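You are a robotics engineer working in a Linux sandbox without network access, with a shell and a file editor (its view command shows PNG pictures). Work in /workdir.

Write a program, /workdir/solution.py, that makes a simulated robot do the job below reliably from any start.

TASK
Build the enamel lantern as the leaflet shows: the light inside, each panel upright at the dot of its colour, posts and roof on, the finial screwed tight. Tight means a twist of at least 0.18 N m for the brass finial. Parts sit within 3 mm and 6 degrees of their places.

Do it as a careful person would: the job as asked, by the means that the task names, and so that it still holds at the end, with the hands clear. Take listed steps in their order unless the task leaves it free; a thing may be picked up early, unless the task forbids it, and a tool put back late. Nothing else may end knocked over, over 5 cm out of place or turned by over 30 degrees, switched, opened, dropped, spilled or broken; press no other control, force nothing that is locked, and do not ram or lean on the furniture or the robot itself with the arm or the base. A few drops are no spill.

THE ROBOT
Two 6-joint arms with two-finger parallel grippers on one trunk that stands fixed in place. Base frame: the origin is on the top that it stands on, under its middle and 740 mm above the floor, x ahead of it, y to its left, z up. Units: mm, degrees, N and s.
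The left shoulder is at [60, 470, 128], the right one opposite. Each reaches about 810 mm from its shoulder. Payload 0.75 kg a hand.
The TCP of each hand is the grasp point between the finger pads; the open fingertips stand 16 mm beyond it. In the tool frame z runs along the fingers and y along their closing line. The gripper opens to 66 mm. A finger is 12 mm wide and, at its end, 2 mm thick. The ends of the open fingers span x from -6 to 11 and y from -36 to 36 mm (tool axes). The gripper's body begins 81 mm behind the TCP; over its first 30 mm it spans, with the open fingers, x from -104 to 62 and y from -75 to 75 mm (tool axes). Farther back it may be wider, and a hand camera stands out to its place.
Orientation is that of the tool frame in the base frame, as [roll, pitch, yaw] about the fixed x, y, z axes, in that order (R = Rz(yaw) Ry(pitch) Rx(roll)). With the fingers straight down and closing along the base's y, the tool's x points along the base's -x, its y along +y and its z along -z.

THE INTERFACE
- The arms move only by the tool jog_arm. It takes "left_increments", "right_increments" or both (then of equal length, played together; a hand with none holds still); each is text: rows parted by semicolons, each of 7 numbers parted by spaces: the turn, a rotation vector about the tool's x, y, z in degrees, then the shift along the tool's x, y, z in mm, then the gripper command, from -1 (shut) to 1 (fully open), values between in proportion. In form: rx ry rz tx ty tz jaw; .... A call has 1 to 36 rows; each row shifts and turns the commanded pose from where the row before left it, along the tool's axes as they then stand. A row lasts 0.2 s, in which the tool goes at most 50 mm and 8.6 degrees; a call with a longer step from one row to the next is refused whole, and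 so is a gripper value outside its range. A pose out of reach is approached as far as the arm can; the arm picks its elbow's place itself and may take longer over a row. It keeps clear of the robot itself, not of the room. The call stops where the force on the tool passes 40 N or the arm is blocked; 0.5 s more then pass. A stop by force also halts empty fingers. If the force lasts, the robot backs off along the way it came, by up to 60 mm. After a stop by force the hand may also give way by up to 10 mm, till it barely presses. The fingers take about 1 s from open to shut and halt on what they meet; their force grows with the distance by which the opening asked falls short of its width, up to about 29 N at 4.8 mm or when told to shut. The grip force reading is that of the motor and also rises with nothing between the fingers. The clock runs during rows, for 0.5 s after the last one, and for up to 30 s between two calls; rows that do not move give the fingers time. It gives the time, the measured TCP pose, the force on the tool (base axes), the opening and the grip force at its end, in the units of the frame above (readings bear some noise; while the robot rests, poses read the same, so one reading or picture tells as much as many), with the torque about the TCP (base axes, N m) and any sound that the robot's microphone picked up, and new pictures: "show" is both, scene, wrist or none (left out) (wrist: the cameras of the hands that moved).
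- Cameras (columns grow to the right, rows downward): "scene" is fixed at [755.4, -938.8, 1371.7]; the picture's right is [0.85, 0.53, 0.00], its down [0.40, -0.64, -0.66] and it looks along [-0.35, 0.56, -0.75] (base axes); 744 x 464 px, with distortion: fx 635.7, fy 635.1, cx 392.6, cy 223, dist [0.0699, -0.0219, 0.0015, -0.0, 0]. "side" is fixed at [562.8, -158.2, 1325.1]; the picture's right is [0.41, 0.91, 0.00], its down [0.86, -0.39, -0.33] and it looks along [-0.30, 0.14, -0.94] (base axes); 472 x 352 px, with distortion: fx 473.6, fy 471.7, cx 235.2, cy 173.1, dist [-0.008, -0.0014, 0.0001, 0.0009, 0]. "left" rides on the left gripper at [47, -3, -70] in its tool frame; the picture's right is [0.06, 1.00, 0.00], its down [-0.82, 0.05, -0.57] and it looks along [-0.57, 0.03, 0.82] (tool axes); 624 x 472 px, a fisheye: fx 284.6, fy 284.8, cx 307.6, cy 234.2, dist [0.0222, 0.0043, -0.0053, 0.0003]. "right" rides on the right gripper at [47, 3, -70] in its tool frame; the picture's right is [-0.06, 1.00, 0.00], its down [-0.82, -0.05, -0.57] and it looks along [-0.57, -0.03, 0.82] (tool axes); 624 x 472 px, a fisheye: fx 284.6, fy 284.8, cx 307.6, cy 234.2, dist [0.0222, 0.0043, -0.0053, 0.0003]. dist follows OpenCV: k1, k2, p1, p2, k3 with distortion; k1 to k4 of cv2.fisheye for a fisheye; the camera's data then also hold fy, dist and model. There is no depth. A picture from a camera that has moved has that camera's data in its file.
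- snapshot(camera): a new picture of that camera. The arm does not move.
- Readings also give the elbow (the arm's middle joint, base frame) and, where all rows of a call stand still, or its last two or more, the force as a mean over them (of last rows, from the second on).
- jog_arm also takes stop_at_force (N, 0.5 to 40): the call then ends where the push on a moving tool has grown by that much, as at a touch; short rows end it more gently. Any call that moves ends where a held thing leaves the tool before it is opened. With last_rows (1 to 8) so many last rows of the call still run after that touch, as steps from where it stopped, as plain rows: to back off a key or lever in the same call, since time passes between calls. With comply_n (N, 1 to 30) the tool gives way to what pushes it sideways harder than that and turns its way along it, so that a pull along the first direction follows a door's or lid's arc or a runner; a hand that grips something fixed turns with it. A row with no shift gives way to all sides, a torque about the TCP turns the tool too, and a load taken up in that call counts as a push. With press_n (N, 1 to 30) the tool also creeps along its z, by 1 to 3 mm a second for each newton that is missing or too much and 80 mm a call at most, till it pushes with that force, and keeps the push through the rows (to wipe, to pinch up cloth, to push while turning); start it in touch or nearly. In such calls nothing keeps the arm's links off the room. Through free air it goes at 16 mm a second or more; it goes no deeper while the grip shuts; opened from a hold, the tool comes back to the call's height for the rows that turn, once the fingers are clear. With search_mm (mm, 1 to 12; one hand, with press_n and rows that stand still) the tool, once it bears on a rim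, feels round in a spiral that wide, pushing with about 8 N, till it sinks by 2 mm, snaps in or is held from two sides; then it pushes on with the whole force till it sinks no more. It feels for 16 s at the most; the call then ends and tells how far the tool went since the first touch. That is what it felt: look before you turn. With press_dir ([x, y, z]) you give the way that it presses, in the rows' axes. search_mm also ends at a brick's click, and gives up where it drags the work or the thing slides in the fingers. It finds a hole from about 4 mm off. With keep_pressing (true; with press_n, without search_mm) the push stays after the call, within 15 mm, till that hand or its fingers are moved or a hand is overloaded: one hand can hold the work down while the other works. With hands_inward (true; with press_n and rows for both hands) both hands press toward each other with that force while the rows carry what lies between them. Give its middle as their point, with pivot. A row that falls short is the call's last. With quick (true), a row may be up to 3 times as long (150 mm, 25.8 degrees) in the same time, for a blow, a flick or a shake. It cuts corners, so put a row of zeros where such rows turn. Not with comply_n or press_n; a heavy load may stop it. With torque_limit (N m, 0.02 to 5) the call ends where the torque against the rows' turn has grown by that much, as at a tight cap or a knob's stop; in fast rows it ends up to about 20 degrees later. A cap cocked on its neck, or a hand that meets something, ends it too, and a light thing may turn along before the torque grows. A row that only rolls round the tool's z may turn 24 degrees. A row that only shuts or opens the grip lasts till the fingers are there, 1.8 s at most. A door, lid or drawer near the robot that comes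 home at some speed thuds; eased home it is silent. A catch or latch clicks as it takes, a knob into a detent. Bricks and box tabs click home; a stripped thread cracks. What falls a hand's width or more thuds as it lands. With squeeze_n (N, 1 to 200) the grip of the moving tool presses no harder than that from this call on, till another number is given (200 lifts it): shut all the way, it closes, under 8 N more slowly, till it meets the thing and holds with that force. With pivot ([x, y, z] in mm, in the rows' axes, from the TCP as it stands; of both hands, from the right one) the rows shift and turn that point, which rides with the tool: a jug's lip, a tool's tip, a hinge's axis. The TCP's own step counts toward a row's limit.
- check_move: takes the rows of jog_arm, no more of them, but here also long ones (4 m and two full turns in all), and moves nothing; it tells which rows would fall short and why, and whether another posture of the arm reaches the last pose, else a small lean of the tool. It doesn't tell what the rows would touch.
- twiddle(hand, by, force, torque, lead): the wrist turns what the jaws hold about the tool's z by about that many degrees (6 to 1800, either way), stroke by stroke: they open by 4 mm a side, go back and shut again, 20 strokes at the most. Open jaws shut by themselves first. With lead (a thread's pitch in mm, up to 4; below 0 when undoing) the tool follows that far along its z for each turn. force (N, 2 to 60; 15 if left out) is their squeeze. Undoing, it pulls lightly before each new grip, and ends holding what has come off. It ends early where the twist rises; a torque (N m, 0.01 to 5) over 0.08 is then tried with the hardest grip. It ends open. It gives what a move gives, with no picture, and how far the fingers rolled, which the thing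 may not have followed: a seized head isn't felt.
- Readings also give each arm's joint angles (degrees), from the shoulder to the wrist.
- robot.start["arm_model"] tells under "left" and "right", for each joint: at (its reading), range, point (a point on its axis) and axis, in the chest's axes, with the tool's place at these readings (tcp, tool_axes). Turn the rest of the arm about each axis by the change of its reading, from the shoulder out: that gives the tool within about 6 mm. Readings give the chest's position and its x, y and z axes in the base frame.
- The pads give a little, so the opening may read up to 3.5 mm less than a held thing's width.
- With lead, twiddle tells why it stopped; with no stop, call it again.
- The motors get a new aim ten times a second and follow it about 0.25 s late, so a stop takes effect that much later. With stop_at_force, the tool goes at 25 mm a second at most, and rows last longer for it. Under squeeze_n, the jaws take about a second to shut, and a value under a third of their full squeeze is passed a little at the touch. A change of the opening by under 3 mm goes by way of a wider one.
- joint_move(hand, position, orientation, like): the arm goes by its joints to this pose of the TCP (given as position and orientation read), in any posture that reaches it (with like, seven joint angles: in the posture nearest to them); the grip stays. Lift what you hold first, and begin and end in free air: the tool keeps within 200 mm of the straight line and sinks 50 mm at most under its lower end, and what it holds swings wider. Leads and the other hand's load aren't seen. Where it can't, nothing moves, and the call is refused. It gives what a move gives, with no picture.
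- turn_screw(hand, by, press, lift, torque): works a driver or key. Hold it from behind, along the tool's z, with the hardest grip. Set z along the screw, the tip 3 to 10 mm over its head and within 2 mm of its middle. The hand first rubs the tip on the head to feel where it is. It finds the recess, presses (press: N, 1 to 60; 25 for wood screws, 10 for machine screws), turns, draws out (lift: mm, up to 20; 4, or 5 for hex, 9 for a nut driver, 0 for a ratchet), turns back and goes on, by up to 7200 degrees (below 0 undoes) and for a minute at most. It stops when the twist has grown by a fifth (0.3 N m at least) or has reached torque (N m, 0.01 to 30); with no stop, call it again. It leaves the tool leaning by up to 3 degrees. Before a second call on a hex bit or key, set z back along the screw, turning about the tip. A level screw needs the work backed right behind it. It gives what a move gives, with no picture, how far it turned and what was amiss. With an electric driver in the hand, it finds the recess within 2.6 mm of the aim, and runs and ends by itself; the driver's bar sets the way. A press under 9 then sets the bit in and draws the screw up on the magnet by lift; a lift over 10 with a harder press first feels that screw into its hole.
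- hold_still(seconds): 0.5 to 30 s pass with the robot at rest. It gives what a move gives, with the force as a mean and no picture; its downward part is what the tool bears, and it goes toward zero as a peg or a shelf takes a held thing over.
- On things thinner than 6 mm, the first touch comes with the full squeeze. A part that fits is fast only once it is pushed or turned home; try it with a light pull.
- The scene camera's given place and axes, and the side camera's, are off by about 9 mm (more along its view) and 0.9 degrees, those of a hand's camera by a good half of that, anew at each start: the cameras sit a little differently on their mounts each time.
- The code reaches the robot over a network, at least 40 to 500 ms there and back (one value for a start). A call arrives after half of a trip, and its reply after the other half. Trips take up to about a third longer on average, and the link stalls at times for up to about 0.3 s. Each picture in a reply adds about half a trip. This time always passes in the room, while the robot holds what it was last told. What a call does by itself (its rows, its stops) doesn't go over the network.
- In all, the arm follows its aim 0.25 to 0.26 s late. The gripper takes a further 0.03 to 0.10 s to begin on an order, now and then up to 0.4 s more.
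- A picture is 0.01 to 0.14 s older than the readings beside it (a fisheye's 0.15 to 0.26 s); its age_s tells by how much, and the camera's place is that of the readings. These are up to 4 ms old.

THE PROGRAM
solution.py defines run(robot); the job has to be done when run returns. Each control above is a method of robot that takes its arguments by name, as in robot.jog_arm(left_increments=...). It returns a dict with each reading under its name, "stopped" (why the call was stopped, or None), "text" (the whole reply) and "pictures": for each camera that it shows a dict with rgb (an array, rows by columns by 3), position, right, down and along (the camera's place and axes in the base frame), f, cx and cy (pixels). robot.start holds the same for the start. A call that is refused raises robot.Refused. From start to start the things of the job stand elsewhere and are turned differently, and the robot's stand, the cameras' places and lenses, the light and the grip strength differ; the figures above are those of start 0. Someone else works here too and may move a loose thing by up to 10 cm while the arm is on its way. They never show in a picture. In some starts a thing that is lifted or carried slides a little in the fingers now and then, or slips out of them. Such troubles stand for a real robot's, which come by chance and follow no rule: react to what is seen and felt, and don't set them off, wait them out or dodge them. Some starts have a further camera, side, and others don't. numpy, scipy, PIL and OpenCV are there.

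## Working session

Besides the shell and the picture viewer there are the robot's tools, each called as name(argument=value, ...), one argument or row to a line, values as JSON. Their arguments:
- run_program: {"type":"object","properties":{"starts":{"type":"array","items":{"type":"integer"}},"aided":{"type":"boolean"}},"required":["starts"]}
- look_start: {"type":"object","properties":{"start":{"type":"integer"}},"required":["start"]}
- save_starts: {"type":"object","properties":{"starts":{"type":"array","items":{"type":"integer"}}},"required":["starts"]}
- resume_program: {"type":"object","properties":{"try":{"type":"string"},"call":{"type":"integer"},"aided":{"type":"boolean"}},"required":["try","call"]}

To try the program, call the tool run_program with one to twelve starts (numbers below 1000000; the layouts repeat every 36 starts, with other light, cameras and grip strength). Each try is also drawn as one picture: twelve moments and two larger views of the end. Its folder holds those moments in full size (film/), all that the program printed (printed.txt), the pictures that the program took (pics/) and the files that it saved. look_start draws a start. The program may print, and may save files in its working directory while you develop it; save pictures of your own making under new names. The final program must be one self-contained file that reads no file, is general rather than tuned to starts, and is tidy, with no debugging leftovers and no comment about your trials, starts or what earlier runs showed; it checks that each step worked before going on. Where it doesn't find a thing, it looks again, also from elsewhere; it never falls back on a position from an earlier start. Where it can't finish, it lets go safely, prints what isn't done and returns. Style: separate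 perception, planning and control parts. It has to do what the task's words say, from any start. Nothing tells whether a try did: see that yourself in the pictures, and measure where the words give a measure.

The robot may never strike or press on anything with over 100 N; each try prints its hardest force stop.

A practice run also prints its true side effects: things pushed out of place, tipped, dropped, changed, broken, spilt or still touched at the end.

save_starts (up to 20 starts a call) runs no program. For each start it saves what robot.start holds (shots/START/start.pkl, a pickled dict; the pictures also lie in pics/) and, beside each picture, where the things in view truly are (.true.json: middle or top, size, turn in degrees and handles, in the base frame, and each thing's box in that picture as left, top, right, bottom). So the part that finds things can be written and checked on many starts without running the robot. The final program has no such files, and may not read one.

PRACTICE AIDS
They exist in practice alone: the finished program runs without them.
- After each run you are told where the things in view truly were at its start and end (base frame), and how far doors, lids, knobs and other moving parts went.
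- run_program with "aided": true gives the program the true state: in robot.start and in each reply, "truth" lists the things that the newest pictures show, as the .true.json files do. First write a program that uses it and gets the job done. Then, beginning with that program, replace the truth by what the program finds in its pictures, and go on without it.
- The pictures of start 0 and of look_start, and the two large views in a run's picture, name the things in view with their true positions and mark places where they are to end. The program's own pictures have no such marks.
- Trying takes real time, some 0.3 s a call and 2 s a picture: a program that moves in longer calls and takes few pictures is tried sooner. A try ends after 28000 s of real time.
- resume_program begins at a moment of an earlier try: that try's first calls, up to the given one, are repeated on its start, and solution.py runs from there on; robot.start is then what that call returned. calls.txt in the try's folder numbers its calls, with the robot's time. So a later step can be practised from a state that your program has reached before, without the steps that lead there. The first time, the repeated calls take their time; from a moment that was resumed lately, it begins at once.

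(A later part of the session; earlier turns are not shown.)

```bash
cd /workdir && python3 dev/sm.py '050_*' | cut -c1-220; grep -h "roofed\|leans" runs/050_start184/log.txt | cut -c1-230; echo; grep -H "roofed" runs/050_*/log.txt runs/047_*/log.txt | cut -c6-130
```

```text
== 050_start180
34 v30 ligh .83/1.2 R49 (-2.8,-0.1) (0.0,0.1) T163 (0.5,0.5) H-0.4 R0.69/0.87 b0.69/192
46 v36 yell .69/.96 R8 (-2.6,-3.2) (-0.7,1.9) (0.7,0.5) T6 (-0.5,0.9) H0.2 R0.76/0.98 b0.82/240
58 v43 blue .79/.79 R1 (-7.9,-1.6) (5.1,-0.3) (0.5,1.1) (0.3,-0.2) T5 (0.4,0.8) H1.2 R0.68/0.80 b0.73/170
71 v51 teal .84/.84 R10 (1.9,0.3) (-0.2,0.3) T4 (1.7,-0.9) H-1.2 R0.61/0.77 b0.61/102
82 v57 teal .80/.84 R10 (-3.0,1.7) (0.2,0.4) T4 (-0.1,0.5) H0.5 R0.75/0.89 b0.75/201
93 v63 blue .76/.84 R1 (-0.6,0.9) (-2.5,0.6) (-1.0,-0.8) (-1.3,-0.5) (-0.3,0.1) T5 (0.2,-0.7) H2.0 R0.70/0.90 b0.72/145
107 v72 yell .80/.82 R10 (0.8,1.4) (-2.5,-3.1) (0.1,-2.0) (2.0,1.0) (0.8,-0.2) T3 (0.2,-1.2) H1.6 R0.87/1.08 b0.62/133
 [122 v83 leans -7 0 -0 0 7 -7] [149 v89 leans 0 0 0 -0 -0 0]152 v90 post .83/.66 L26 (14.2,-1.9) (7.6,-2.3) (-1.2,-0.2) (-1.2,-0.5) (-0.6,-2.5) (-1.3,-0.4) (0.1,-0.5) T15 (-0.5,-1.1) H8.1 R0.88/0.74 b0.65/56
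168 v101 post .83/.64 L25 (11.0,-2.8) (6.9,-1.0) (-0.2,-0.7) T17 (0.3,-0.3) H11.7 R0.56/0.61 b0.69/73
180 v108 post .85/.69 L25 (13.9,1.2) (7.9,0.6) (-1.3,0.9) (-0.4,1.9) T15 (-0.5,0.7) H9.1 R0.75/0.58 b0.77/73
193 v116 post .80/.70 L25 (12.8,1.3) (7.8,-1.1) (1.1,-2.4) (0.9,-2.5) (-0.1,0.8) (-0.0,-1.4) T17 (-0.1,0.3) H13.2 R0.79/0.71 b0.64/52
208 v126 post .82/.63 L25 (13.4,-4.0) (6.0,0.8) (0.6,1.8) (0.0,0.8) T19 (-0.0,0.7) H12.8 R0.53/0.61 b0.70/57
221 v134 post .85/.68 L30 (12.6,-2.3) (8.2,1.9) (-1.4,0.8) (-0.7,1.2) T18 (-0.3,0.8) H9.3 R0.82/0.68 b0.65/32
 [239 v147 leans -0 0 -0 0 -0 0]244 v149 roof 1.5/.96 L16 (0.3,-1.9) (-1.5,0.4) (-0.7,-0.9) T45 (0.7,-0.3) H1.3 R1.32/1.01 b0.63/91
266 v165 fini .68/.89 <staging right [120. -60.   0.] 0.0>280 v168 fini .66/.64 L0 (0.6,1.4) (-1.6,-0.6) (-0.4,0.5) T1 (-0.8,0.5) H1.7 R0.55/0.63 b0.82/110
 <STOPPED stopped in row 33 (left hand): the torqu> <twist 0.23 0.07 26.0 None> <twist 0.32 0.07 26.0 None> b0.84/124
 <END real 1445 cpu 101>
== 050_start181
34 v30 ligh .81/1.1 R48 (2.8,-1.9) (0.0,1.0) (-0.2,-0.2) T161 (-1.0,0.8) H0.0 R0.68/0.72 b0.81/206
47 v37 yell .76/.91 R21 (1.9,-1.7) (-1.7,2.0) (-3.4,-1.6) (1.9,0.4) (0.4,0.1) T3 (0.5,0.9) H1.9 R0.53/0.88 b0.72/158
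61 v46 blue .83/.88 R10 (-4.4,-6.4) (2.2,4.7) (-0.0,-0.2) T5 (-0.3,-1.4) H2.4 R0.74/0.83 b0.64/104
73 v53 teal .79/.78 R0 (-1.1,2.8) (0.2,0.0) T2 (0.5,-0.7) H1.6 R0.58/0.84 b0.77/169
84 v59 teal .72/.76 R0 (-0.7,-1.5) (0.7,-0.3) T2 (1.0,-0.6) H0.3 R0.56/0.71 b0.75/168
95 v65 blue .83/.79 R10 (-1.6,-1.0) (-0.9,-0.8) (-0.2,-0.6) T4 (-0.4,-1.0) H-0.1 R0.79/0.91 b0.70/178
107 v72 yell .81/.85 R11 (1.1,1.0) (1.6,-2.3) (-0.8,1.0) (0.4,-0.4) T4 (-0.9,0.5) H1.5 R0.87/1.04 b0.62/137
 [121 v82 leans 0 6 -0 -5 0 7] [148 v88 leans 0 -0 0 0 0 0]151 v89 post .85/.76 L25 (14.8,-0.4) (7.9,1.4) (-0.8,2.5) (0.0,1.5) T14 (0.3,1.8) H10.4 R0.80/0.60 b0.67/67
164 v97 post .85/.68 L25 (12.9,-0.0) (7.1,-3.7) (-0.8,-0.9) T16 (0.5,-1.4) H12.4 R0.78/0.62 b0.80/77
176 v104 post .85/.72 L25 (12.2,0.1) (5.0,1.2) (-0.1,0.7) T18 (0.1,0.5) H12.6 R0.68/0.65 b0.76/64
188 v111 post .81/.75 L25 (12.5,2.7) (6.8,0.8) (-0.4,-0.9) T18 (-0.8,-0.5) H12.8 R0.65/0.63 b0.67/49
200 v118 post .83/.72 L25 (12.4,0.3) (7.0,0.3) (-1.0,-0.4) (-0.4,0.1) T15 (0.5,1.1) H10.9 R0.81/0.66 b0.73/59
213 v126 post .85/.67 L25 (15.4,-0.9) (5.3,-1.7) (1.5,0.0) (1.3,-0.0) (0.1,-2.1) T17 (0.2,-0.2) H15.5 R0.84/0.66 b0.69/52
 [232 v140 leans 0 0 0 -1 0 0]237 v142 roof 1.5/1.0 L0 (-0.5,-0.1) (-0.4,-1.3) (0.6,0.9) T46 (-0.6,0.1) H1.9 R1.47/1.02 b0.65/80
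259 v158 fini .62/.83 <staging right [ 90. -90.   0.] 45.0>273 v161 fini .66/.78 L0 (2.2,-0.5) (-0.9,-0.0) T1 (0.3,1.3) H1.7 R0.47/0.72 b0.85/131
 <STOPPED stopped in row 32 (left hand): the torqu> <twist 0.2 0.07 25.6 None> <twist 0.32 0.07 25.6 None> <twist 0.35 0.07 25.9 None> b0.82/111
 <END real 1373 cpu 99>
== 050_start182
34 v30 ligh .80/1.1 R47 (4.2,-1.9) (-0.5,-1.6) (-0.7,1.7) (0.1,0.3) T163 (-1.1,2.0) H-0.6 R0.65/0.65 b0.79/203
48 v38 yell .77/.85 R20 (2.0,-4.2) (-0.6,2.5) (-2.1,0.2) (-1.2,-1.1) (0.4,-0.8) (0.2,-0.4) T3 (1.2,-0.7) H-0.7 R0.52/0.75 b0.69/146
63 v48 blue .85/.86 R20 (-3.8,-7.4) (3.1,3.6) (0.4,0.2) T5 (0.5,0.2) H1.6 R0.35/0.62 b0.68/107
75 v55 teal .83/.75 R11 (0.6,1.0) (-0.9,0.7) (0.2,-0.0) T3 (1.2,-0.5) H0.8 R0.64/0.73 b0.53/69
87 v62 teal .74/.72 R1 (-0.6,-3.5) (1.6,0.8) (-0.3,1.4) (0.1,-0.2) T3 (1.2,0.7) H2.7 R0.59/0.73 b0.76/162
100 v70 blue .79/.81 R11 (-1.4,-0.6) (-1.1,-0.5) (0.7,-0.9) (0.8,-0.4) T5 (-0.7,0.6) H-1.3 R0.80/0.88 b0.75/192
113 v78 yell .82/.79 R10 (-1.4,1.1) (1.2,-4.0) (1.1,0.3) (-1.1,0.4) T3 (-0.9,-0.2) H1.9 R0.81/0.78 b0.58/123
 [127 v88 leans 7 0 2 0 0 0] [146 v93 leans -0 -0 0 -0 0 0]149 v94 post .83/.64 L25 (14.9,0.5) (7.3,0.2) (-0.7,0.4) T18 (0.4,0.1) H13.5 R0.95/0.68 b0.52/61
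161 v101 post .85/.63 L26 (16.5,2.3) (5.5,-2.4) (-1.0,-1.8) (-1.3,-1.0) (0.9,-1.7) (-1.4,-3.1) (-0.1,-2.8) T15 (-0.2,-0.1) H12.7 R0.76/0.64 b0.66/71
177 v112 post .80/.63 L25 (13.5,0.3) (5.6,1.1) (0.6,-0.4) (0.4,1.9) T16 (-0.1,0.5) H11.7 R0.66/0.65 b0.67/67
190 v120 post .85/.63 L25 (13.8,0.9) (6.0,0.8) (-0.8,-0.6) T19 (-0.3,0.7) H14.1 R0.74/0.62 b0.59/44
202 v127 post .83/.64 L25 (13.0,-4.5) (7.0,0.8) (-0.6,0.4) T16 (0.2,0.7) H12.8 R0.74/0.59 b0.72/54
214 v134 post .84/.64 L25 (13.9,1.2) (7.8,-1.4) (-0.1,-2.1) (2.2,2.1) (-1.3,-1.3) T16 (0.5,-0.1) H10.4 R0.79/0.57 b0.66/47
 [233 v148 leans 0 0 -2 -0 0 1] [248 v155 leans -0 0 -0 0 0 0]252 v157 roof 1.6/.95 L15 (1.8,-1.7) (-2.3,1.1) (0.7,0.6) T46 (0.7,-1.1) H1.8 R1.33/0.98 b0.55/71
274 v173 fini .63/.76 <staging right [120. -60.   0.] 0.0>288 v176 fini .65/.68 L0 (4.0,-2.7) (-5.6,0.0) (1.0,-1.3) (-0.3,0.3) T1 (-0.5,0.8) H2.8 R0.55/0.64 b0.80/114
 <STOPPED stopped in row 36 (left hand): the torqu> <twist 0.24 0.07 26.1 None> <twist 0.23 0.07 26.1 None> <twist 0.31 0.07 26.1 None> <twist 0.25 0.07 26.0 None> b0.84/105
 <END real 1510 cpu 105>
== 050_start183
35 v30 ligh .82/1.2 R48 (-2.4,-0.7) (1.1,1.1) (0.6,0.4) T162 (6.0,0.6) H3.2 R0.68/0.69 b0.76/184
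49 v37 yell .76/.87 R11 (0.8,-6.4) (-1.1,2.8) (-0.1,0.0) T3 (1.4,-1.2) H-0.3 R0.85/0.94 b0.71/148
61 v44 blue .79/.78 R1 (-4.0,-4.7) (2.9,3.4) (-0.1,-1.0) T4 (-0.9,-1.1) H1.3 R0.74/0.73 b0.83/242
73 v51 teal .80/.75 R0 (-0.2,1.6) (0.4,0.4) T3 (0.2,-0.5) H-1.5 R0.65/0.72 b0.76/170
84 v57 teal .81/.74 R1 (0.4,-3.3) (-0.9,0.2) T2 (0.3,-0.9) H1.2 R0.64/0.70 b0.74/149
95 v63 blue .84/.76 R10 (0.1,0.2) (-1.5,0.2) (0.2,-0.2) T3 (-0.2,0.5) H-0.4 R0.78/0.88 b0.74/180
107 v70 yell .80/.83 R10 (0.7,-0.5) (0.5,-2.7) (1.0,0.4) T4 (-0.3,-0.0) H0.3 R0.87/1.04 b0.66/142
 [120 v79 leans 0 0 0 0 -0 0]123 v80 post .85/.62 L26 (14.8,4.2) (8.2,-2.0) (0.6,-0.0) T13 (0.0,0.7) H7.2 R0.88/0.61 b0.53/64
135 v87 post .85/.65 L25 (11.9,-3.6) (6.0,-0.7) (1.4,-2.0) (0.8,0.4) (-0.6,-0.6) T17 (-0.1,-1.3) H12.3 R0.79/0.65 b0.77/68
149 v96 post .79/.62 L26 (9.9,4.5) (9.8,-0.1) (-0.2,1.0) T17 (0.1,0.6) H14.8 R0.78/0.59 b0.71/65
161 v103 post .83/.59 L26 (15.3,-1.9) (5.3,-0.8) (0.6,-1.5) T15 (-0.7,-0.9) H10.0 R0.86/0.61 b0.65/33
173 v110 post .76/.61 w L25 (10.0,-4.8) (7.5,2.1) (-0.2,1.1) T17 (-0.6,1.0) H11.4 R0.71/0.52 b0.72/66
185 v117 post .85/.67 L26 (16.8,1.0) (4.1,1.8) (-0.0,-1.4) (-0.5,-0.4) T16 (-0.7,-0.4) H10.9 R0.69/0.38 b0.68/59
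 [203 v130 leans 0 0 -0 0 -1 0]208 v132 roof 1.6/.97 L15 (-0.1,-2.2) (1.7,0.4) (-1.3,0.1) (0.7,-0.0) T46 (-0.6,-0.7) H1.4 R1.25/0.94 b0.68/99
231 v149 fini .70/.76 <staging right [ 250.5  -180.     13.25] 110.0>244 v152 fini .64/.92 <staging right [ 270. -180.    0.] 42.0>256 v155 fini .65/.75 R1 (0.0,1.3) (-0.3,-0.8) T2 (-0.7,-0.2) H2.2 R0.41/0.60 b0.78/126
 <STOPPED stopped in row 36 (right hand): the torq> <twist 0.12 0.07 26.3 None> <twist 0.01 0.07 26.2 None> <twist 0.08 0.07 25.9 None> <twist 0.15 0.07 25.6 None> <twist 0.22 0.07 25.9 None> <twist 0.19 0.07 25.7 None> 
 <END real 1433 cpu 118>
== 050_start184
34 v30 ligh .82/1.2 R50 (0.1,1.5) (-0.6,0.2) T162 (0.2,0.8) H0.4 R0.76/0.89 b0.72/189
46 v36 yell .67/.97 R8 (1.6,-2.1) (-0.8,2.8) (-0.8,-0.5) (-0.2,1.4) (-0.9,0.0) T3 (-1.1,0.3) H1.2 R0.77/0.97 b0.88/240
61 v45 blue .84/.84 R10 (-2.2,-6.5) (2.1,5.4) (-0.7,0.7) T4 (1.4,-0.0) H2.3 R0.73/0.73 b0.70/125
73 v52 teal .77/.78 R0 (-1.7,2.7) (0.1,-0.9) T3 (-0.3,0.0) H2.0 R0.63/0.86 b0.74/147
84 v58 teal .74/.75 R1 (0.1,-1.4) (2.4,0.9) (-0.9,-0.1) T5 (0.4,-0.2) H3.2 R0.57/0.76 b0.71/144
96 v65 blue .84/.78 R10 (-0.0,-1.2) (-1.3,-2.3) (-0.8,0.8) T4 (-0.1,-0.9) H2.0 R0.81/0.99 b0.76/188
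108 v72 yell .80/.81 R10 (0.7,1.8) (1.9,-3.4) (-0.8,0.8) (0.1,0.4) T5 (-0.3,0.6) H3.4 R0.86/0.99 b0.62/123
 [122 v82 leans -0 0 -0 -7 -3 -5] [149 v88 leans -0 0 -0 0 4 0] [160 v92 leans -0 0 -0 0 0 0]163 v93 post .81/.47 L37 (13.8,4.6) (7.0,-6.0) (-0.6,0.4) (1.2,-0.6) T13 (-0.1,0.5) H8.5 R0.86/0.88 b0.60/39
176 v101 post .84/.64 L25 (14.3,-0.9) (5.0,0.6) (0.7,-0.3) T16 (0.3,-1.1) H9.9 R0.65/0.52 b0.66/64
188 v108 post .85/.66 L25 (11.1,1.8) (10.4,0.5) (-0.3,1.0) T22 (8.5,0.3) (0.5,2.6) (1.0,1.7) T17 (0.2,1.1) H14.1 R0.83/0.85 b0.47/40
205 v118 post .80/.64 L25 (14.1,2.6) (6.1,-0.5) (-0.2,-1.8) T17 (-0.6,-1.7) H15.1 R0.73/0.63 b0.66/50
217 v125 post .68/.64 L25 (11.6,-1.8) (7.1,-0.2) (-0.8,0.7) T16 (-0.1,0.5) H12.4 R0.53/0.55 b0.66/52
229 v132 post .80/.59 L26 (15.3,-1.8) (8.0,-2.5) (0.2,1.3) (-3.5,1.4) (-0.6,-0.4) T17 (-0.2,0.2) H12.5 R0.81/0.36 b0.53/63
 [248 v146 leans -0 0 0 0 -0 -6] [263 v153 leans -0 0 0 0 -0 0]267 v155 roof 1.5/.96 L15 (0.4,0.2) (-1.7,-0.8) (0.9,-0.1) T45 (0.4,-0.6) H1.6 R1.39/0.95 b0.52/57
289 v171 fini .65/.81 R1 (3.1,1.5) (-2.0,-0.1) (0.2,-0.2) T2 (-1.2,-0.1) H1.9 R0.50/0.60 b0.81/104
 <STOPPED stopped in row 35 (right hand): the torq> <twist 0.08 0.09 26.0 None> <twist 0.12 0.09 25.6 None> <twist 0.27 0.09 25.5 None> <twist 0.36 0.09 25.5 None> b0.86/132
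 <END real 1435 cpu 99>
== 050_start185
34 v30 ligh .73/1.1 R50 (1.5,2.7) (0.5,-3.5) (-0.1,0.7) T161 (-0.9,1.7) H-0.3 R0.69/0.77 b0.68/176
47 v37 yell .74/.85 R0 (0.9,-1.0) (0.8,1.4) (0.2,0.1) T4 (0.2,-0.6) H0.5 R0.84/0.87 b0.85/211
59 v44 blue .76/.82 R0 (-4.0,-8.2) (3.8,5.2) (-0.4,-0.9) (-0.8,-0.8) T2 (0.1,0.7) H0.0 R0.70/0.76 b0.81/173
72 v52 teal .77/.79 R0 (-0.1,-0.1) (1.3,0.4) (-0.1,-0.4) T4 (0.1,-0.2) H1.9 R0.65/0.71 b0.82/163
84 v59 teal .78/.78 R11 (0.9,-1.8) (-1.2,-0.7) (0.4,0.1) T3 (-1.1,0.6) H-0.0 R0.65/0.66 b0.78/170
96 v66 blue .78/.86 R10 (-1.4,0.1) (1.1,0.3) (0.3,-0.1) T4 (-0.7,-0.8) H0.5 R0.80/0.95 b0.73/176
108 v73 yell .82/.82 R10 (-2.4,2.1) (2.9,-3.7) (-0.2,0.9) T5 (-1.2,0.7) H0.6 R0.86/0.97 b0.62/119
 [121 v82 leans -0 0 -0 -7 3 0] [140 v87 leans -0 0 -0 0 -0 0]143 v88 post .85/.64 L25 (13.8,3.7) (7.2,-0.3) (-1.0,0.9) (1.6,0.1) (-0.3,1.0) T14 (-0.3,-0.2) H10.6 R0.92/0.66 b0.56/66
157 v97 post .84/.71 L25 (12.7,-1.0) (7.5,-1.5) (-0.4,-0.2) T17 (0.3,-0.2) H11.3 R0.78/0.61 b0.66/64
169 v104 post .83/.65 L16 (12.3,1.4) (6.7,1.3) (0.1,1.1) T14 (-0.2,0.7) H9.1 R0.50/0.61 b0.72/98
181 v111 post .85/.69 L25 (15.1,3.9) (6.4,-1.0) (1.2,-1.6) (0.3,-0.6) T19 (-0.2,0.2) H12.9 R0.71/0.62 b0.65/50
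194 v119 post .80/.65 L25 (11.6,-2.6) (6.7,0.3) (0.5,0.5) T17 (-0.1,1.1) H12.1 R0.79/0.64 b0.74/58
206 v126 post .85/.66 L25 (16.3,0.5) (6.6,-0.4) (-2.1,-2.4) (-0.8,1.2) (-1.2,-0.1) T16 (-0.8,-0.3) H11.8 R0.82/0.72 b0.69/52
 [225 v140 leans 0 -0 -0 1 0 -0]230 v142 roof 1.5/.97 L16 (-1.0,-2.4) (0.3,-0.2) T45 (-0.4,-0.5) H1.1 R1.31/0.95 b0.62/69
251 v157 fini .74/.78 <staging right [300. -90.   0.] 58.0>264 v160 fini .60/.76 R1 (-0.1,-1.3) (-0.3,0.2) T1 (-0.5,-1.8) H1.1 R0.54/0.60 b0.81/119
 <STOPPED stopped in row 36 (right hand): the torq> <twist 0.26 0.07 26.1 None> <twist 0.19 0.07 26.1 None> <twist 0.16 0.07 26.0 None> <twist 0.01 0.07 25.7 None> <twist 0.16 0.07 25.5 None> <twist 0.4 0.07 25.5 None> b
 <END real 1398 cpu 101>
== 050_start186
34 v30 ligh .84/1.2 R49 <STOPPED stopped in row 9 (right hand): the held> !!38 v31 the right arm stopped in row 9 (right hand): the held thing left the tool; the commanded pose is now the measured one  b0.88/433
48 v38 ligh .83/1.1 R48 (1.5,-4.2) (-2.5,2.1) (0.1,-0.8) T162 (0.8,0.3) H-0.1 R0.72/0.69 b0.68/182
61 v45 teal .79/.79 R10 (2.1,0.7) (0.2,-0.2) T3 (0.5,-0.7) H1.6 R0.60/0.83 b0.74/143
72 v51 yell .71/.90 R0 (-0.4,0.8) (2.9,0.5) (-0.9,-0.1) T5 (0.3,-0.3) H5.1 R0.80/0.93 b0.71/147
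84 v58 blue .80/.82 R10 (-0.3,-0.0) (-0.5,0.2) T3 (0.7,-0.4) H-1.8 R0.72/0.74 b0.78/110
95 v64 blue .77/.85 R11 (-2.2,-0.7) (0.7,-0.4) T3 (-0.1,0.9) H1.1 R0.80/0.77 b0.70/182
106 v70 yell .82/.96 R0 (0.4,0.7) (-1.7,-1.0) (-0.0,0.9) T3 (0.3,0.7) H1.4 R0.66/0.93 b0.81/138
118 v77 teal .78/.85 R11 (-0.1,3.5) (-0.5,-0.8) T4 (-0.7,0.6) H0.5 R0.64/0.79 b0.69/143
 [130 v85 leans 0 -0 0 0 -0 -4] [141 v89 leans 0 -0 0 0 -0 0]144 v90 post .85/.78 L25 (17.0,6.9) (6.1,-2.0) (-0.6,-1.4) (0.8,-1.9) T16 (0.5,-0.8) H11.3 R0.88/0.65 b0.70/82
157 v98 post .83/.71 L26 (15.6,-0.5) (5.6,-0.6) (0.9,-0.6) T16 (0.6,-0.5) H11.0 R0.73/0.64 b0.78/67
169 v105 post .82/.70 L26 (11.1,2.5) (7.9,1.5) (-1.1,0.0) (-0.9,0.6) T17 (0.1,0.7) H11.3 R0.76/0.60 b0.68/63
182 v113 post .81/.69 L26 (17.0,2.6) (3.1,-2.9) (1.7,-0.5) (1.4,0.8) (-0.2,0.1) T18 (-0.5,-1.8) H11.7 R0.78/0.57 b0.70/50
196 v122 post .73/.66 L25 (9.7,-2.6) (6.6,0.1) (-0.9,1.9) (-0.7,1.1) T15 (-0.0,-0.1) H10.7 R0.84/0.62 b0.68/47
209 v130 post .85/.65 L25 (17.9,0.2) (3.8,3.6) (-1.1,-0.9) T16 (-0.0,-0.6) H11.8 R0.70/0.44 b0.63/56
 [226 v142 leans -0 -0 0 0 -0 -0]231 v144 roof 1.6/.95 L15 (-1.2,-3.2) (0.4,1.0) (-0.0,-1.1) (0.5,0.0) T47 (0.3,-0.9) H1.4 R1.33/0.90 b0.64/83
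254 v161 fini .67/.81 R0 (0.9,-1.1) (-2.1,1.8) (-0.9,0.8) (0.7,-0.2) T1 (-1.1,1.4) H1.4 R0.54/0.80 b0.86/117
 <STOPPED stopped in row 13 (right hand): the torq> <twist 0.0 0.07 25.9 None> <twist 0.09 0.07 26.0 None> <twist 0.26 0.07 25.7 None> <twist 0.22 0.07 26.1 None> <twist 0.19 0.07 25.9 None> <twist 0.15 0.07 26.4 None> <
 <END real 1542 cpu 99>
== 050_start187
34 v30 ligh .75/1.1 R48 (2.6,-1.7) (0.5,-0.5) T160 (0.2,0.9) H-0.3 R0.61/0.65 b0.75/200
46 v36 yell .76/.87 R11 (0.2,-4.7) (0.5,3.1) (-0.7,-0.1) T4 (0.2,-0.9) H0.5 R0.87/1.01 b0.75/110
58 v43 blue .81/.85 R10 (-9.7,-6.8) (6.1,3.8) (-1.0,-0.4) T4 (0.9,-1.1) H2.5 R0.75/0.87 b0.74/109
70 v50 teal .73/.77 R1 (1.6,1.8) (-0.0,1.0) (0.1,-0.4) T4 (-0.1,0.6) H-1.2 R0.71/0.74 b0.79/149
82 v57 teal .77/.81 R11 (-3.2,1.2) (1.9,0.8) (-0.5,-0.2) T3 (-0.4,-0.5) H-1.9 R0.69/0.76 b0.78/172
94 v64 blue .77/.88 R11 (0.9,-1.7) (-0.9,-0.2) (-0.7,0.5) T4 (-0.7,0.6) H-0.5 R0.79/0.90 b0.72/173
106 v71 yell .81/.82 R11 (1.5,-1.2) (-0.2,-2.8) (0.1,0.6) T3 (-0.1,0.7) H-0.4 R0.88/1.09 b0.66/140
 [119 v80 leans -7 7 0 0 -0 -6] [146 v86 leans 0 -1 -0 -0 0 0]149 v87 post .85/.69 L26 (15.5,-1.8) (7.6,-0.7) (-0.6,1.8) (2.2,1.2) (1.3,0.8) (1.0,1.4) T13 (0.9,1.4) H11.6 R0.88/0.72 b0.56/53
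164 v97 post .85/.76 L25 (11.9,-3.4) (7.9,-0.9) (-1.7,0.7) (0.2,-1.3) T17 (0.2,-0.1) H10.5 R0.76/0.74 b0.69/65
177 v105 post .80/.67 L25 (10.5,0.8) (5.7,1.7) (1.5,0.0) (0.6,0.1) T17 (1.3,0.8) H9.4 R0.18/0.62 b0.58/53
190 v113 post .80/.77 L25 (12.5,0.4) (6.3,-1.9) (0.6,-0.7) T16 (0.0,-0.2) H11.0 R0.81/0.64 b0.64/53
202 v120 post .72/.73 L25 (13.0,-7.1) (4.9,-0.1) (-0.7,1.2) T16 (-0.3,0.1) H11.8 R0.77/0.63 b0.53/45
< truncated lines 142-144 >
...,0.4) T2 (-1.4,-0.3) H4.0 R0.53/0.66 b0.80/126
 <STOPPED stopped in row 36 (right hand): the torq> <twist 0.22 0.07 25.8 None> <twist 0.3 0.07 25.4 None> <twist 0.34 0.07 25.9 None> b0.79/96
 <END real 1493 cpu 125>
== 050_start188
34 v30 ligh .81/1.2 R50 (-1.0,-0.7) (0.6,1.5) (0.0,-1.3) (0.3,-0.6) T164 (0.1,0.7) H0.3 R0.66/0.73 b0.68/167
48 v38 yell .75/.90 R11 (1.4,-7.4) (0.5,1.8) (-0.2,-0.2) T2 (0.7,-0.6) H0.1 R0.84/0.95 b0.80/149
60 v45 blue .70/.83 R0 (-6.8,-3.9) (4.1,2.4) (-0.3,0.2) T3 (1.1,0.6) H0.8 R0.67/0.80 b0.81/170
72 v52 teal .71/.73 R1 (-0.8,1.3) (0.1,0.6) T5 (1.4,1.0) H3.6 R0.65/0.76 b0.83/167
83 v58 teal .74/.82 R10 (-2.5,-0.3) (0.6,-0.7) T3 (-1.4,-0.0) H-0.4 R0.66/0.68 b0.76/173
94 v64 blue .81/.78 R10 (0.3,1.7) (-1.7,-2.2) (-0.5,1.1) (-0.3,-0.3) T4 (-0.7,-0.8) H0.4 R0.78/0.92 b0.70/169
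107 v72 yell .84/.83 R11 (0.2,-1.9) (0.1,-1.6) (-0.3,-0.3) T4 (-0.2,-0.2) H0.9 R0.85/0.95 b0.66/137
 [120 v81 leans 0 -0 -0 0 0 -0]123 v82 post .83/.69 L25 (15.3,2.5) (6.1,-0.2) (-0.3,0.9) (0.7,-0.6) (-0.7,2.5) (-0.5,0.8) T15 (-0.7,2.0) H14.1 R0.92/0.57 b0.53/52
138 v92 post .82/.72 L25 (13.5,0.1) (7.6,-1.8) (-1.9,-0.9) (-0.2,-1.6) T16 (-0.2,-0.5) H12.0 R0.79/0.66 b0.71/73
151 v100 post .79/.67 L25 (8.7,-0.3) (6.6,2.4) (-0.2,0.6) T16 (-0.2,0.3) H11.5 R0.41/0.63 b0.67/70
163 v107 post .80/.75 L25 (13.9,3.1) (7.2,-2.4) (0.5,-1.0) T17 (-0.2,0.4) H15.1 R0.85/0.60 b0.64/51
175 v114 post .82/.71 L25 (11.6,-5.1) (6.8,0.9) (-0.6,0.7) T16 (-0.3,0.4) H12.7 R0.81/0.60 b0.69/62
187 v121 post .85/.67 L25 (15.7,-0.1) (5.8,1.6) (-1.2,-0.2) T15 (-0.8,0.1) H11.5 R0.68/0.36 b0.69/87
 [204 v133 leans 0 -0 0 -0 0 0]209 v135 roof 1.5/.98 L16 (0.3,-0.8) (0.6,1.1) (0.6,0.4) T45 (-1.6,-0.1) H1.2 R1.28/0.97 b0.68/102
231 v151 fini .65/.80 R0 (3.0,-0.8) (-1.6,1.5) (0.4,-1.3) (1.2,0.2) (-1.2,0.8) (-0.3,-0.2) T2 (-0.8,-0.7) H1.8 R0.55/0.62 b0.79/116
 <STOPPED stopped in row 35 (right hand): the torq> <twist 0.2 0.07 25.8 None> <twist 0.24 0.07 25.9 None> <twist 0.33 0.07 26.0 None> b0.77/104
 <END real 1342 cpu 100>
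== 050_start189
34 v30 ligh .82/1.1 R49 (-4.1,0.1) (1.6,-1.9) (-0.1,-0.2) T163 (-0.6,0.7) H0.5 R0.72/0.79 b0.67/181
47 v37 yell .75/.91 R20 (-0.9,-3.3) (0.8,3.6) (-1.3,0.2) (0.4,-0.1) T4 (0.2,-0.5) H0.8 R0.40/0.76 b0.77/88
60 v45 blue .83/.93 R20 (-4.7,-9.7) (2.9,5.9) (-0.0,-1.0) T4 (1.2,-0.3) H3.2 R0.68/0.77 b0.64/66
72 v52 teal .82/.86 R20 (3.5,-0.6) (-2.2,-0.2) (-0.7,-0.6) T4 (1.0,-0.3) H1.6 R0.38/0.63 b0.55/55
84 v59 teal .40/.68 R8 (-2.8,-1.3) (3.3,-0.7) (-1.0,-0.1) T5 (1.4,0.8) H2.4 R0.54/0.63 b0.82/170
96 v66 blue .82/.80 R10 (0.3,0.7) (-2.9,-0.8) (-0.1,-0.0) T3 (-0.3,-0.4) H0.5 R0.81/1.03 b0.75/179
108 v73 yell .82/.83 R10 (1.9,0.5) (0.6,-0.8) T4 (0.1,-1.1) H2.0 R0.87/1.03 b0.63/134
 [120 v81 leans 0 -0 -1 0 -7 0] [131 v85 leans 0 -0 -0 0 0 0]134 v86 post .85/.70 L25 (14.2,0.5) (7.6,-0.7) (-2.2,0.4) (0.4,1.2) T16 (0.7,0.5) H10.1 R0.91/0.65 b0.57/62
147 v94 post .83/.67 L25 (15.2,1.3) (6.7,-2.0) (0.3,-1.8) T15 (-0.2,-1.1) H11.4 R0.81/0.65 b0.79/68
159 v101 post .80/.65 L25 (9.2,0.4) (5.5,0.2) (2.5,0.8) (2.1,0.6) (2.0,0.2) (0.2,-0.2) T18 (-0.0,0.4) H15.0 R0.60/0.59 b0.67/63
174 v111 post .81/.74 L25 (11.4,3.8) (7.1,-0.7) (0.3,-0.6) T17 (-1.6,-2.7) H11.6 R0.78/0.68 b0.63/47
186 v118 post .82/.65 L25 (13.4,-4.2) (6.0,1.2) (-0.1,-0.0) T18 (0.5,1.0) H10.6 R0.77/0.58 b0.71/53
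198 v125 post .85/.67 L25 (15.3,0.7) (5.4,-1.1) (2.5,0.7) (-1.3,-2.4) (0.2,0.3) T18 (-0.5,-2.4) H12.0 R0.76/0.64 b0.58/48
 [217 v139 leans 0 -0 -0 0 1 0]222 v141 roof 1.6/.96 L15 (0.2,-1.9) (0.1,-0.7) T45 (0.4,0.2) H1.9 R1.35/0.98 b0.67/78
243 v156 fini .65/.74 <staging right [120. -60.   0.] 0.0>257 v159 fini .65/.64 L0 (2.4,-4.0) (-2.1,1.1) (-1.6,0.1) (0.5,0.7) T1 (-0.3,0.5) H1.6 R0.55/0.74 b0.85/127
 <STOPPED stopped in row 32 (left hand): the torqu> <twist 0.23 0.08 26.2 None> <twist 0.23 0.08 26.2 None> <twist 0.23 0.08 26.1 None> <twist 0.29 0.08 26.1 None> <twist 0.25 0.08 25.7 None> b0.84/115
 <END real 1441 cpu 100>
== 050_start190
34 v30 ligh .80/1.1 R50 (1.2,3.5) (0.7,-3.6) (0.7,-0.2) T160 (-0.2,-0.3) H0.3 R0.63/0.76 b0.65/162
47 v37 yell .59/.96 R8 (0.6,-1.3) (-1.7,2.5) (-0.5,-0.2) T6 (-0.8,0.8) H0.2 R0.10/0.58 b0.84/221
59 v44 blue .79/.78 R10 (-3.4,-6.4) (1.5,4.2) (1.1,1.4) (1.2,0.9) (1.4,1.1) (-0.9,1.0) T4 (0.4,0.8) H-1.8 R0.73/0.81 b0.83/119
74 v54 teal .64/.72 R0 (-0.1,3.4) (0.9,-1.0) (-0.6,-0.1) T3 (-0.5,0.7) H0.1 R0.65/0.73 b0.86/159
86 v61 teal .74/.74 R11 (-2.6,2.1) (5.0,-1.8) (-1.3,1.1) (1.8,-1.4) (0.1,2.1) (0.0,0.4) T4 (-0.5,0.1) H2.8 R0.68/0.72 b0.59/120
101 v71 blue .75/.82 R10 (0.4,0.7) (1.1,1.7) (0.4,-1.1) (-0.7,1.0) T4 (-0.4,-0.1) H-1.1 R0.80/0.92 b0.72/163
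114 v79 yell .83/.81 R10 (4.1,-0.6) (-2.3,-0.9) (1.2,-0.5) (0.2,1.8) (0.6,-0.7) T4 (-0.7,0.6) H0.3 R0.87/0.96 b0.65/122
 [129 v90 leans -4 6 -6 -7 7 -0] [172 v98 leans 0 -0 -0 0 -0 -0]175 v99 post .84/.62 L25 (14.7,-0.7) (5.0,4.3) (1.2,3.4) (-1.9,1.0) (0.1,0.7) T13 (-0.2,0.5) H11.0 R0.78/0.55 b0.56/64
189 v108 post .83/.63 L25 (14.3,0.4) (7.4,-1.3) (-1.7,-2.4) (-1.1,0.8) (0.3,-0.1) T14 (-0.4,-0.3) H7.9 R0.72/0.60 b0.74/68
203 v117 post .85/.63 L25 (13.8,0.5) (4.2,2.0) (0.2,0.1) T16 (1.0,0.9) H11.6 R0.56/0.60 b0.63/67
215 v124 post .85/.60 L26 (16.3,4.5) (3.5,-2.5) (-0.7,1.7) (-0.3,0.1) T17 (0.2,-0.0) H12.2 R0.61/0.60 b0.67/45
228 v132 post .68/.64 L25 (13.8,-2.8) (5.8,2.7) (-0.2,0.8) T16 (0.2,0.4) H10.9 R0.80/0.59 b0.68/49
240 v139 post .84/.60 L25 (16.2,-0.7) (5.8,-3.1) (-0.5,-0.9) T16 (-0.7,-2.3) H12.0 R0.73/0.55 b0.70/50
 [257 v151 leans 0 -0 -0 1 -0 -0]262 v153 roof 1.5/.89 L0 (1.2,1.4) (-2.6,-2.4) (0.2,1.3) (-0.2,0.5) T45 (-0.7,1.2) H1.8 R1.46/0.93 b0.55/67
285 v170 fini .67/.88 R0 (-1.2,0.5) (1.0,1.1) (-3.7,-1.2) (-0.5,-1.4) (0.5,0.1) T2 (0.3,-1.6) H2.7 R0.50/0.58 b0.85/93
 <STOPPED stopped in row 4 (right hand): the torqu> <twist 0.17 0.08 26.3 None> <twist 0.15 0.08 26.1 None> <twist 0.1 0.08 25.8 None> <twist 0.19 0.08 25.4 None> <twist 0.28 0.08 25.9 None> <twist 0.2 0.08 26.2 None> <t
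 <END real 1588 cpu 106>
== 050_start191
34 v30 ligh .77/1.1 R48 (-0.0,-2.8) (0.9,-0.2) (0.3,-0.1) T161 (0.1,0.6) H0.1 R0.69/0.64 b0.65/168
47 v37 yell .71/.92 R1 (3.2,-5.1) (-1.2,4.4) (0.3,0.4) T3 (0.8,0.7) H1.1 R0.85/0.91 b0.83/183
59 v44 blue .64/.79 R1 (-1.2,-1.8) (2.8,2.0) (0.5,0.2) T4 (-0.1,-1.0) H0.7 R0.69/0.78 b0.83/151
71 v51 teal .59/.73 R0 (0.1,0.9) (-0.3,-0.3) T3 (0.3,-0.7) H0.6 R0.63/0.80 b0.84/156
82 v57 teal .55/.73 R0 (-0.0,-1.4) (-1.0,-1.3) (-0.3,0.2) T4 (1.4,-0.9) H1.7 R0.63/0.73 b0.82/142
94 v64 blue .79/.75 <STOPPED stopped in row 9 (right hand): the held> !!97 v64 the right arm stopped in row 9 (right hand): the held thing left the tool; the commanded pose is now the measured one 
105 v70 blue .79/.75 R10 (-0.2,-1.0) (-0.9,-1.9) (0.3,-0.9) T3 (0.1,-0.2) H1.4 R0.76/0.93 b0.69/158
117 v77 yell .83/.87 R10 (-0.2,1.9) (1.2,-4.0) (0.3,-0.2) T3 (-1.1,0.5) H0.2 R0.85/0.96 b0.64/125
 [130 v86 leans -0 6 0 -0 7 0] [149 v91 leans -0 0 0 0 0 0]152 v92 post .81/.83 L32 (14.4,3.5) (7.7,0.6) (0.5,-0.2) T17 (0.1,2.1) H12.9 R0.54/0.31 b0.59/61
164 v99 post .83/.65 L26 (15.1,-0.9) (6.6,-1.3) (-1.8,0.6) (1.1,-1.0) T19 (1.5,-2.0) H13.4 R0.87/0.67 b0.72/68
177 v107 post .80/.64 L26 (11.8,1.1) (5.0,0.4) (0.3,0.6) T18 (-0.3,1.2) H12.2 R0.73/0.56 b0.72/65
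189 v114 post .85/.63 L26 (13.4,1.0) (7.4,-1.0) (-2.5,-2.4) (0.9,-1.5) T17 (-0.1,-1.1) H12.1 R0.83/0.66 b0.66/42
202 v122 post .82/.65 L25 (13.3,-2.2) (5.7,1.4) (-0.0,-0.0) T17 (-0.3,0.6) H12.4 R0.83/0.64 b0.72/55
214 v129 post .82/.63 L25 (12.1,0.0) (5.4,0.1) (-1.0,-1.8) (-0.9,-0.1) T17 (0.1,-0.3) H12.6 R0.75/0.59 b0.69/46
 [232 v142 leans -5 0 0 -0 0 -1] [247 v149 leans 0 -0 0 -0 -0 0]251 v151 roof 1.5/.97 L15 (-0.1,-0.5) (1.1,0.7) (-0.7,-0.1) T45 (-0.9,-0.1) H2.7 R1.34/1.01 b0.64/64
273 v167 fini .69/.87 R0 (0.6,-1.7) (-1.2,1.1) (0.1,0.3) T1 (-0.3,-1.1) H2.2 R0.58/0.61 b0.83/106
 <STOPPED stopped in row 34 (right hand): the torq> <twist 0.28 0.07 25.4 None> <twist 0.35 0.07 25.4 None> b0.76/100
 <END real 1453 cpu 99>
[122 t485 v82] leans [(34, -0.5, 3.2), (214, 0.25, 2.6), (334, -0.5, 2.9), (94, -7.0, 2.6), (154, -2.75, 2.6), (274, -5.0, 3.1)] reds []
[149 t555 v88] leans [(34, -0.25, 3.1), (214, 0.5, 3.2), (334, -0.5, 2.3), (94, 0.0, 2.5), (154, 3.5, 2.5), (274, 0.25, 3.4)] reds []
[160 t584 v92] leans [(34, -0.25, 3.3), (214, 0.25, 2.8), (334, -0.25, 2.9), (94, 0.5, 2.6), (154, 0.0, 1.5), (274, 0.5, 2.8)] reds []
[248 t936 v146] leans [(34, -0.0, 4.8), (214, 0.5, 4.5), (334, 0.0, 3.5), (94, 0.25, 3.5), (154, -0.5, 3.4), (274, -6.5, 4.2)] reds [[2.95 3.73 3.15 2.25 3.5  3.05]
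[263 t984 v153] leans [(34, -0.0, 5.5), (214, 0.0, 4.3), (334, 0.0, 3.4), (94, 0.25, 4.3), (154, -0.25, 3.9), (274, 0.5, 4.2)] reds [[2.59 4.   3.47 2.92 3.33 2.97]
[284 t1063 v167] roofed [-0.02 -0.16 -0.03 -0.84 -0.52 -0.15] 6 [   0.3    -0.12 -179.6     0.48   -0.4     1.36] 0.4
[359 t1323 v193] roofed [-0.3  -0.12  0.77 -0.18  0.08 -0.14] 6 [   0.24    0.09 -179.72    0.46   -0.13    0.04] 0.28

050_start180/log.txt:[261 t1033 v161] roofed [-0.13 -0.58 -0.06 -0.42 -0.14 -0.23] 6 [   0.06   -0.03 -119.97    0.59   -0.12
050_start180/log.txt:[348 t1339 v190] roofed [ 0.01 -0.61 -0.   -0.46 -0.34 -0.24] 6 [   0.24   -0.16 -119.63    0.42    0.16
050_start181/log.txt:[254 t978 v154] roofed [-0.09 -0.66 -0.52 -0.11 -0.43 -0.42] 6 [ 0.03  0.02 -0.02 -0.16 -0.46  1.14] -0.
050_start181/log.txt:[341 t1274 v182] roofed [-0.08 -0.68 -0.19 -0.08 -0.42 -0.33] 6 [ 0.09 -0.05 -0.34  0.07 -0.08 -0.45] -0
050_start182/log.txt:[269 t1105 v169] roofed [-0.29 -0.48 -0.28 -1.15 -0.07 -0.  ] 6 [   0.07   -0.23 -179.94   -0.31   -0.48
050_start182/log.txt:[359 t1429 v199] roofed [-0.04 -0.83 -0.03 -0.27 -0.92 -0.29] 6 [   0.1    -0.32 -179.86    0.27   -0.31
050_start183/log.txt:[226 t902 v145] roofed [ 0.02 -0.55 -0.47 -0.18 -0.3  -0.46] 6 [-0.04 -0.03 60.02 -0.16 -0.25  1.35] 0.0
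050_start183/log.txt:[347 t1295 v181] roofed [-0.02 -0.58 -0.06 -0.51 -0.45 -0.89] 6 [-0.08  0.12 59.72 -0.25 -0.24 -0.1 ] -0
050_start184/log.txt:[284 t1063 v167] roofed [-0.02 -0.16 -0.03 -0.84 -0.52 -0.15] 6 [   0.3    -0.12 -179.6     0.48   -0.4 
050_start184/log.txt:[359 t1323 v193] roofed [-0.3  -0.12  0.77 -0.18  0.08 -0.14] 6 [   0.24    0.09 -179.72    0.46   -0.13
050_start185/log.txt:[246 t1004 v153] roofed [-0.2  -0.39 -0.52 -0.18 -0.59 -0.51] 6 [  0.03  -0.15 120.04   0.2   -0.23   0.
050_start185/log.txt:[336 t1306 v182] roofed [-0.16 -0.01 -0.12 -0.41 -0.64 -0.5 ] 6 [  0.21  -0.05 120.01  -0.27  -0.12  -0.
050_start186/log.txt:[249 t1036 v157] roofed [-0.24 -0.43 -0.08 -0.17 -0.4  -0.52] 6 [ -0.19   0.07 119.81   0.62   0.23   1.
050_start186/log.txt:[366 t1414 v193] roofed [-0.06 -0.08  0.25  0.28  0.3  -0.02] 4 [ -0.24   0.14 119.52   0.13   0.54  -0.
050_start187/log.txt:[269 t1029 v162] roofed [-0.55 -0.28 -0.19 -0.06 -0.43 -0.14] 6 [-0.07 -0.04  0.21  0.58 -0.19  1.22] 0.
050_start187/log.txt:[368 t1377 v193] roofed [-0.75 -0.21  0.01 -0.22 -1.03 -0.75] 6 [-0.04 -0.    0.03  0.14 -0.16 -0.1 ] 0.
050_start188/log.txt:[226 t919 v147] roofed [-0.38 -0.5  -0.11 -0.18 -0.2  -0.67] 6 [ -0.07  -0.1  120.42   0.13   0.46   1.2
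050_start188/log.txt:[305 t1197 v178] roofed [-0.56 -0.28 -0.49 -0.05 -0.67 -0.67] 6 [ -0.01   0.02 120.28  -0.24   0.17   0.
050_start189/log.txt:[238 t984 v152] roofed [-0.8  -0.07 -0.12 -0.78 -0.21  0.  ] 6 [  -0.06    0.09 -179.91   -0.06   -0.13 
050_start189/log.txt:[329 t1315 v182] roofed [-0.71 -0.57  0.07 -0.23 -0.22 -0.73] 6 [  0.12   0.08 179.78   0.03   0.09  -0.
050_start190/log.txt:[280 t1166 v166] roofed [ 0.   -0.65 -0.71  0.04 -0.43 -0.34] 6 [  0.03   0.11 -60.34  -0.42   0.21   1.
050_start190/log.txt:[383 t1517 v201] roofed [-0.13 -0.02 -0.95 -0.05  0.   -0.52] 6 [  0.04   0.17 -60.69  -0.49  -0.11  -0.
050_start191/log.txt:[268 t1085 v163] roofed [-0.24 -0.44 -0.14 -0.08 -0.5  -0.13] 6 [  0.17   0.13 119.95  -0.42  -0.07   1.
050_start191/log.txt:[342 t1358 v190] roofed [-0.61 -0.08 -0.14 -0.18 -0.16 -0.58] 6 [  0.12   0.07 120.02  -0.12   0.25   0.
047_start168/log.txt:[251 t983 v158] roofed [-0.12 -0.57 -0.69 -0.14 -0.75 -0.59] 6 [-0.21 -0.07  0.18 -0.02 -0.15  0.88] 0.1
047_start168/log.txt:[346 t1314 v194] roofed [-0.09 -0.51 -0.98 -0.16 -0.76 -0.57] 6 [-0.03  0.07  0.12 -0.02 -0.06  0.19] 0.
047_start169/log.txt:[264 t1098 v157] roofed [-0.1  -0.69 -0.94 -0.   -0.81 -0.38] 6 [  0.22  -0.   120.03  -0.6    0.17   1.
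047_start169/log.txt:[350 t1411 v186] roofed [-0.21 -0.35 -0.62 -0.39 -0.25 -0.61] 6 [  0.36   0.06 119.91  -0.19   0.12   0.
047_start170/log.txt:[267 t1130 v167] roofed [-0.77 -0.27 -0.83 -0.81 -0.09 -0.54] 6 [ -0.21   0.07 120.52   0.23  -0.24   1.
047_start170/log.txt:[356 t1470 v198] roofed [-0.22 -0.5  -0.17 -0.77 -0.29 -0.53] 6 [ -0.02  -0.03 120.73   0.1   -0.42   0.
047_start171/log.txt:[273 t1113 v166] roofed [-0.27 -0.73 -0.38 -0.07 -0.36 -0.81] 6 [-0.11  0.05 60.02 -0.   -0.11  1.13] 0.
047_start171/log.txt:[378 t1419 v194] roofed [-0.53 -0.1  -0.15 -0.37 -0.12 -0.61] 6 [-0.25 -0.08 59.46 -0.13 -0.22  0.16] -0
047_start172/log.txt:[256 t972 v156] roofed [-0.4  -0.07 -0.21 -0.34 -0.52 -0.43] 6 [  0.05   0.03 119.08  -0.16  -0.12   1.2
047_start172/log.txt:[331 t1229 v183] roofed [-0.07 -0.37 -0.39 -0.01 -0.55 -0.49] 6 [  0.19   0.04 118.92  -0.44   0.24  -0.
047_start173/log.txt:[266 t1142 v171] roofed [-0.06 -0.28 -0.68  0.07 -0.21 -0.66] 6 [  0.     0.18 120.22  -0.4   -0.56   1.
047_start173/log.txt:[372 t1494 v202] roofed [-0.49 -0.02 -0.1  -0.26 -0.48 -0.27] 6 [  0.16   0.25 119.63  -0.5   -0.29  -0.
047_start174/log.txt:[321 t1236 v183] roofed [-0.82 -0.21 -0.06  0.   -0.35 -0.12] 6 [   0.07   -0.03 -120.42   -0.1     0.49
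047_start174/log.txt:[409 t1564 v213] roofed [-0.79 -0.6  -0.52 -0.65 -0.24 -0.11] 6 [   0.09   -0.   -120.66    0.07    0.57
047_start175/log.txt:[276 t1115 v167] roofed [-0.94 -0.13 -0.39 -0.4  -0.01 -0.46] 6 [ -0.08   0.09 119.74   0.14  -0.24   1.
047_start175/log.txt:[359 t1410 v198] roofed [-0.23 -0.64 -0.44 -0.03 -0.31 -0.43] 6 [  0.06   0.08 119.52  -0.53  -0.19  -0.
047_start176/log.txt:[256 t1102 v163] roofed [-0.43 -0.26 -0.23 -0.24 -0.5  -0.97] 6 [   0.23    0.04 -179.84    0.46   -0.22
047_start176/log.txt:[359 t1503 v197] roofed [-0.04 -0.66 -0.06 -0.8  -0.16 -0.23] 6 [   0.3    -0.05 -179.89    0.7    -0.04
047_start177/log.txt:[281 t1147 v174] roofed [-0.05 -0.61 -0.98 -0.77 -0.44 -0.62] 6 [  0.19   0.22 120.12  -0.36   0.18   1.
047_start177/log.txt:[356 t1413 v201] roofed [-0.34 -0.16 -0.6  -0.09 -0.22 -0.64] 6 [  0.13   0.08 120.16  -0.42  -0.25  -0.
047_start178/log.txt:[251 t1031 v158] roofed [-0.33 -0.82 -0.25 -0.2  -0.11 -1.17] 6 [ -0.1    0.01 119.65   0.59   0.15   1.
047_start178/log.txt:[332 t1311 v185] roofed [-0.66 -0.67  0.02 -0.12 -0.22 -1.2 ] 6 [ -0.16  -0.21 119.49   0.13  -0.06  -0.
047_start179/log.txt:[254 t1007 v161] roofed [-0.66 -0.27 -0.42  0.04 -0.11 -0.4 ] 6 [ -0.11  -0.08 120.29   0.2   -0.51   1.
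047_start179/log.txt:[350 t1324 v195] roofed [-0.78 -0.09  0.01 -0.04 -0.66 -0.42] 6 [ -0.04   0.14 120.19  -0.24  -0.31  -0.
```

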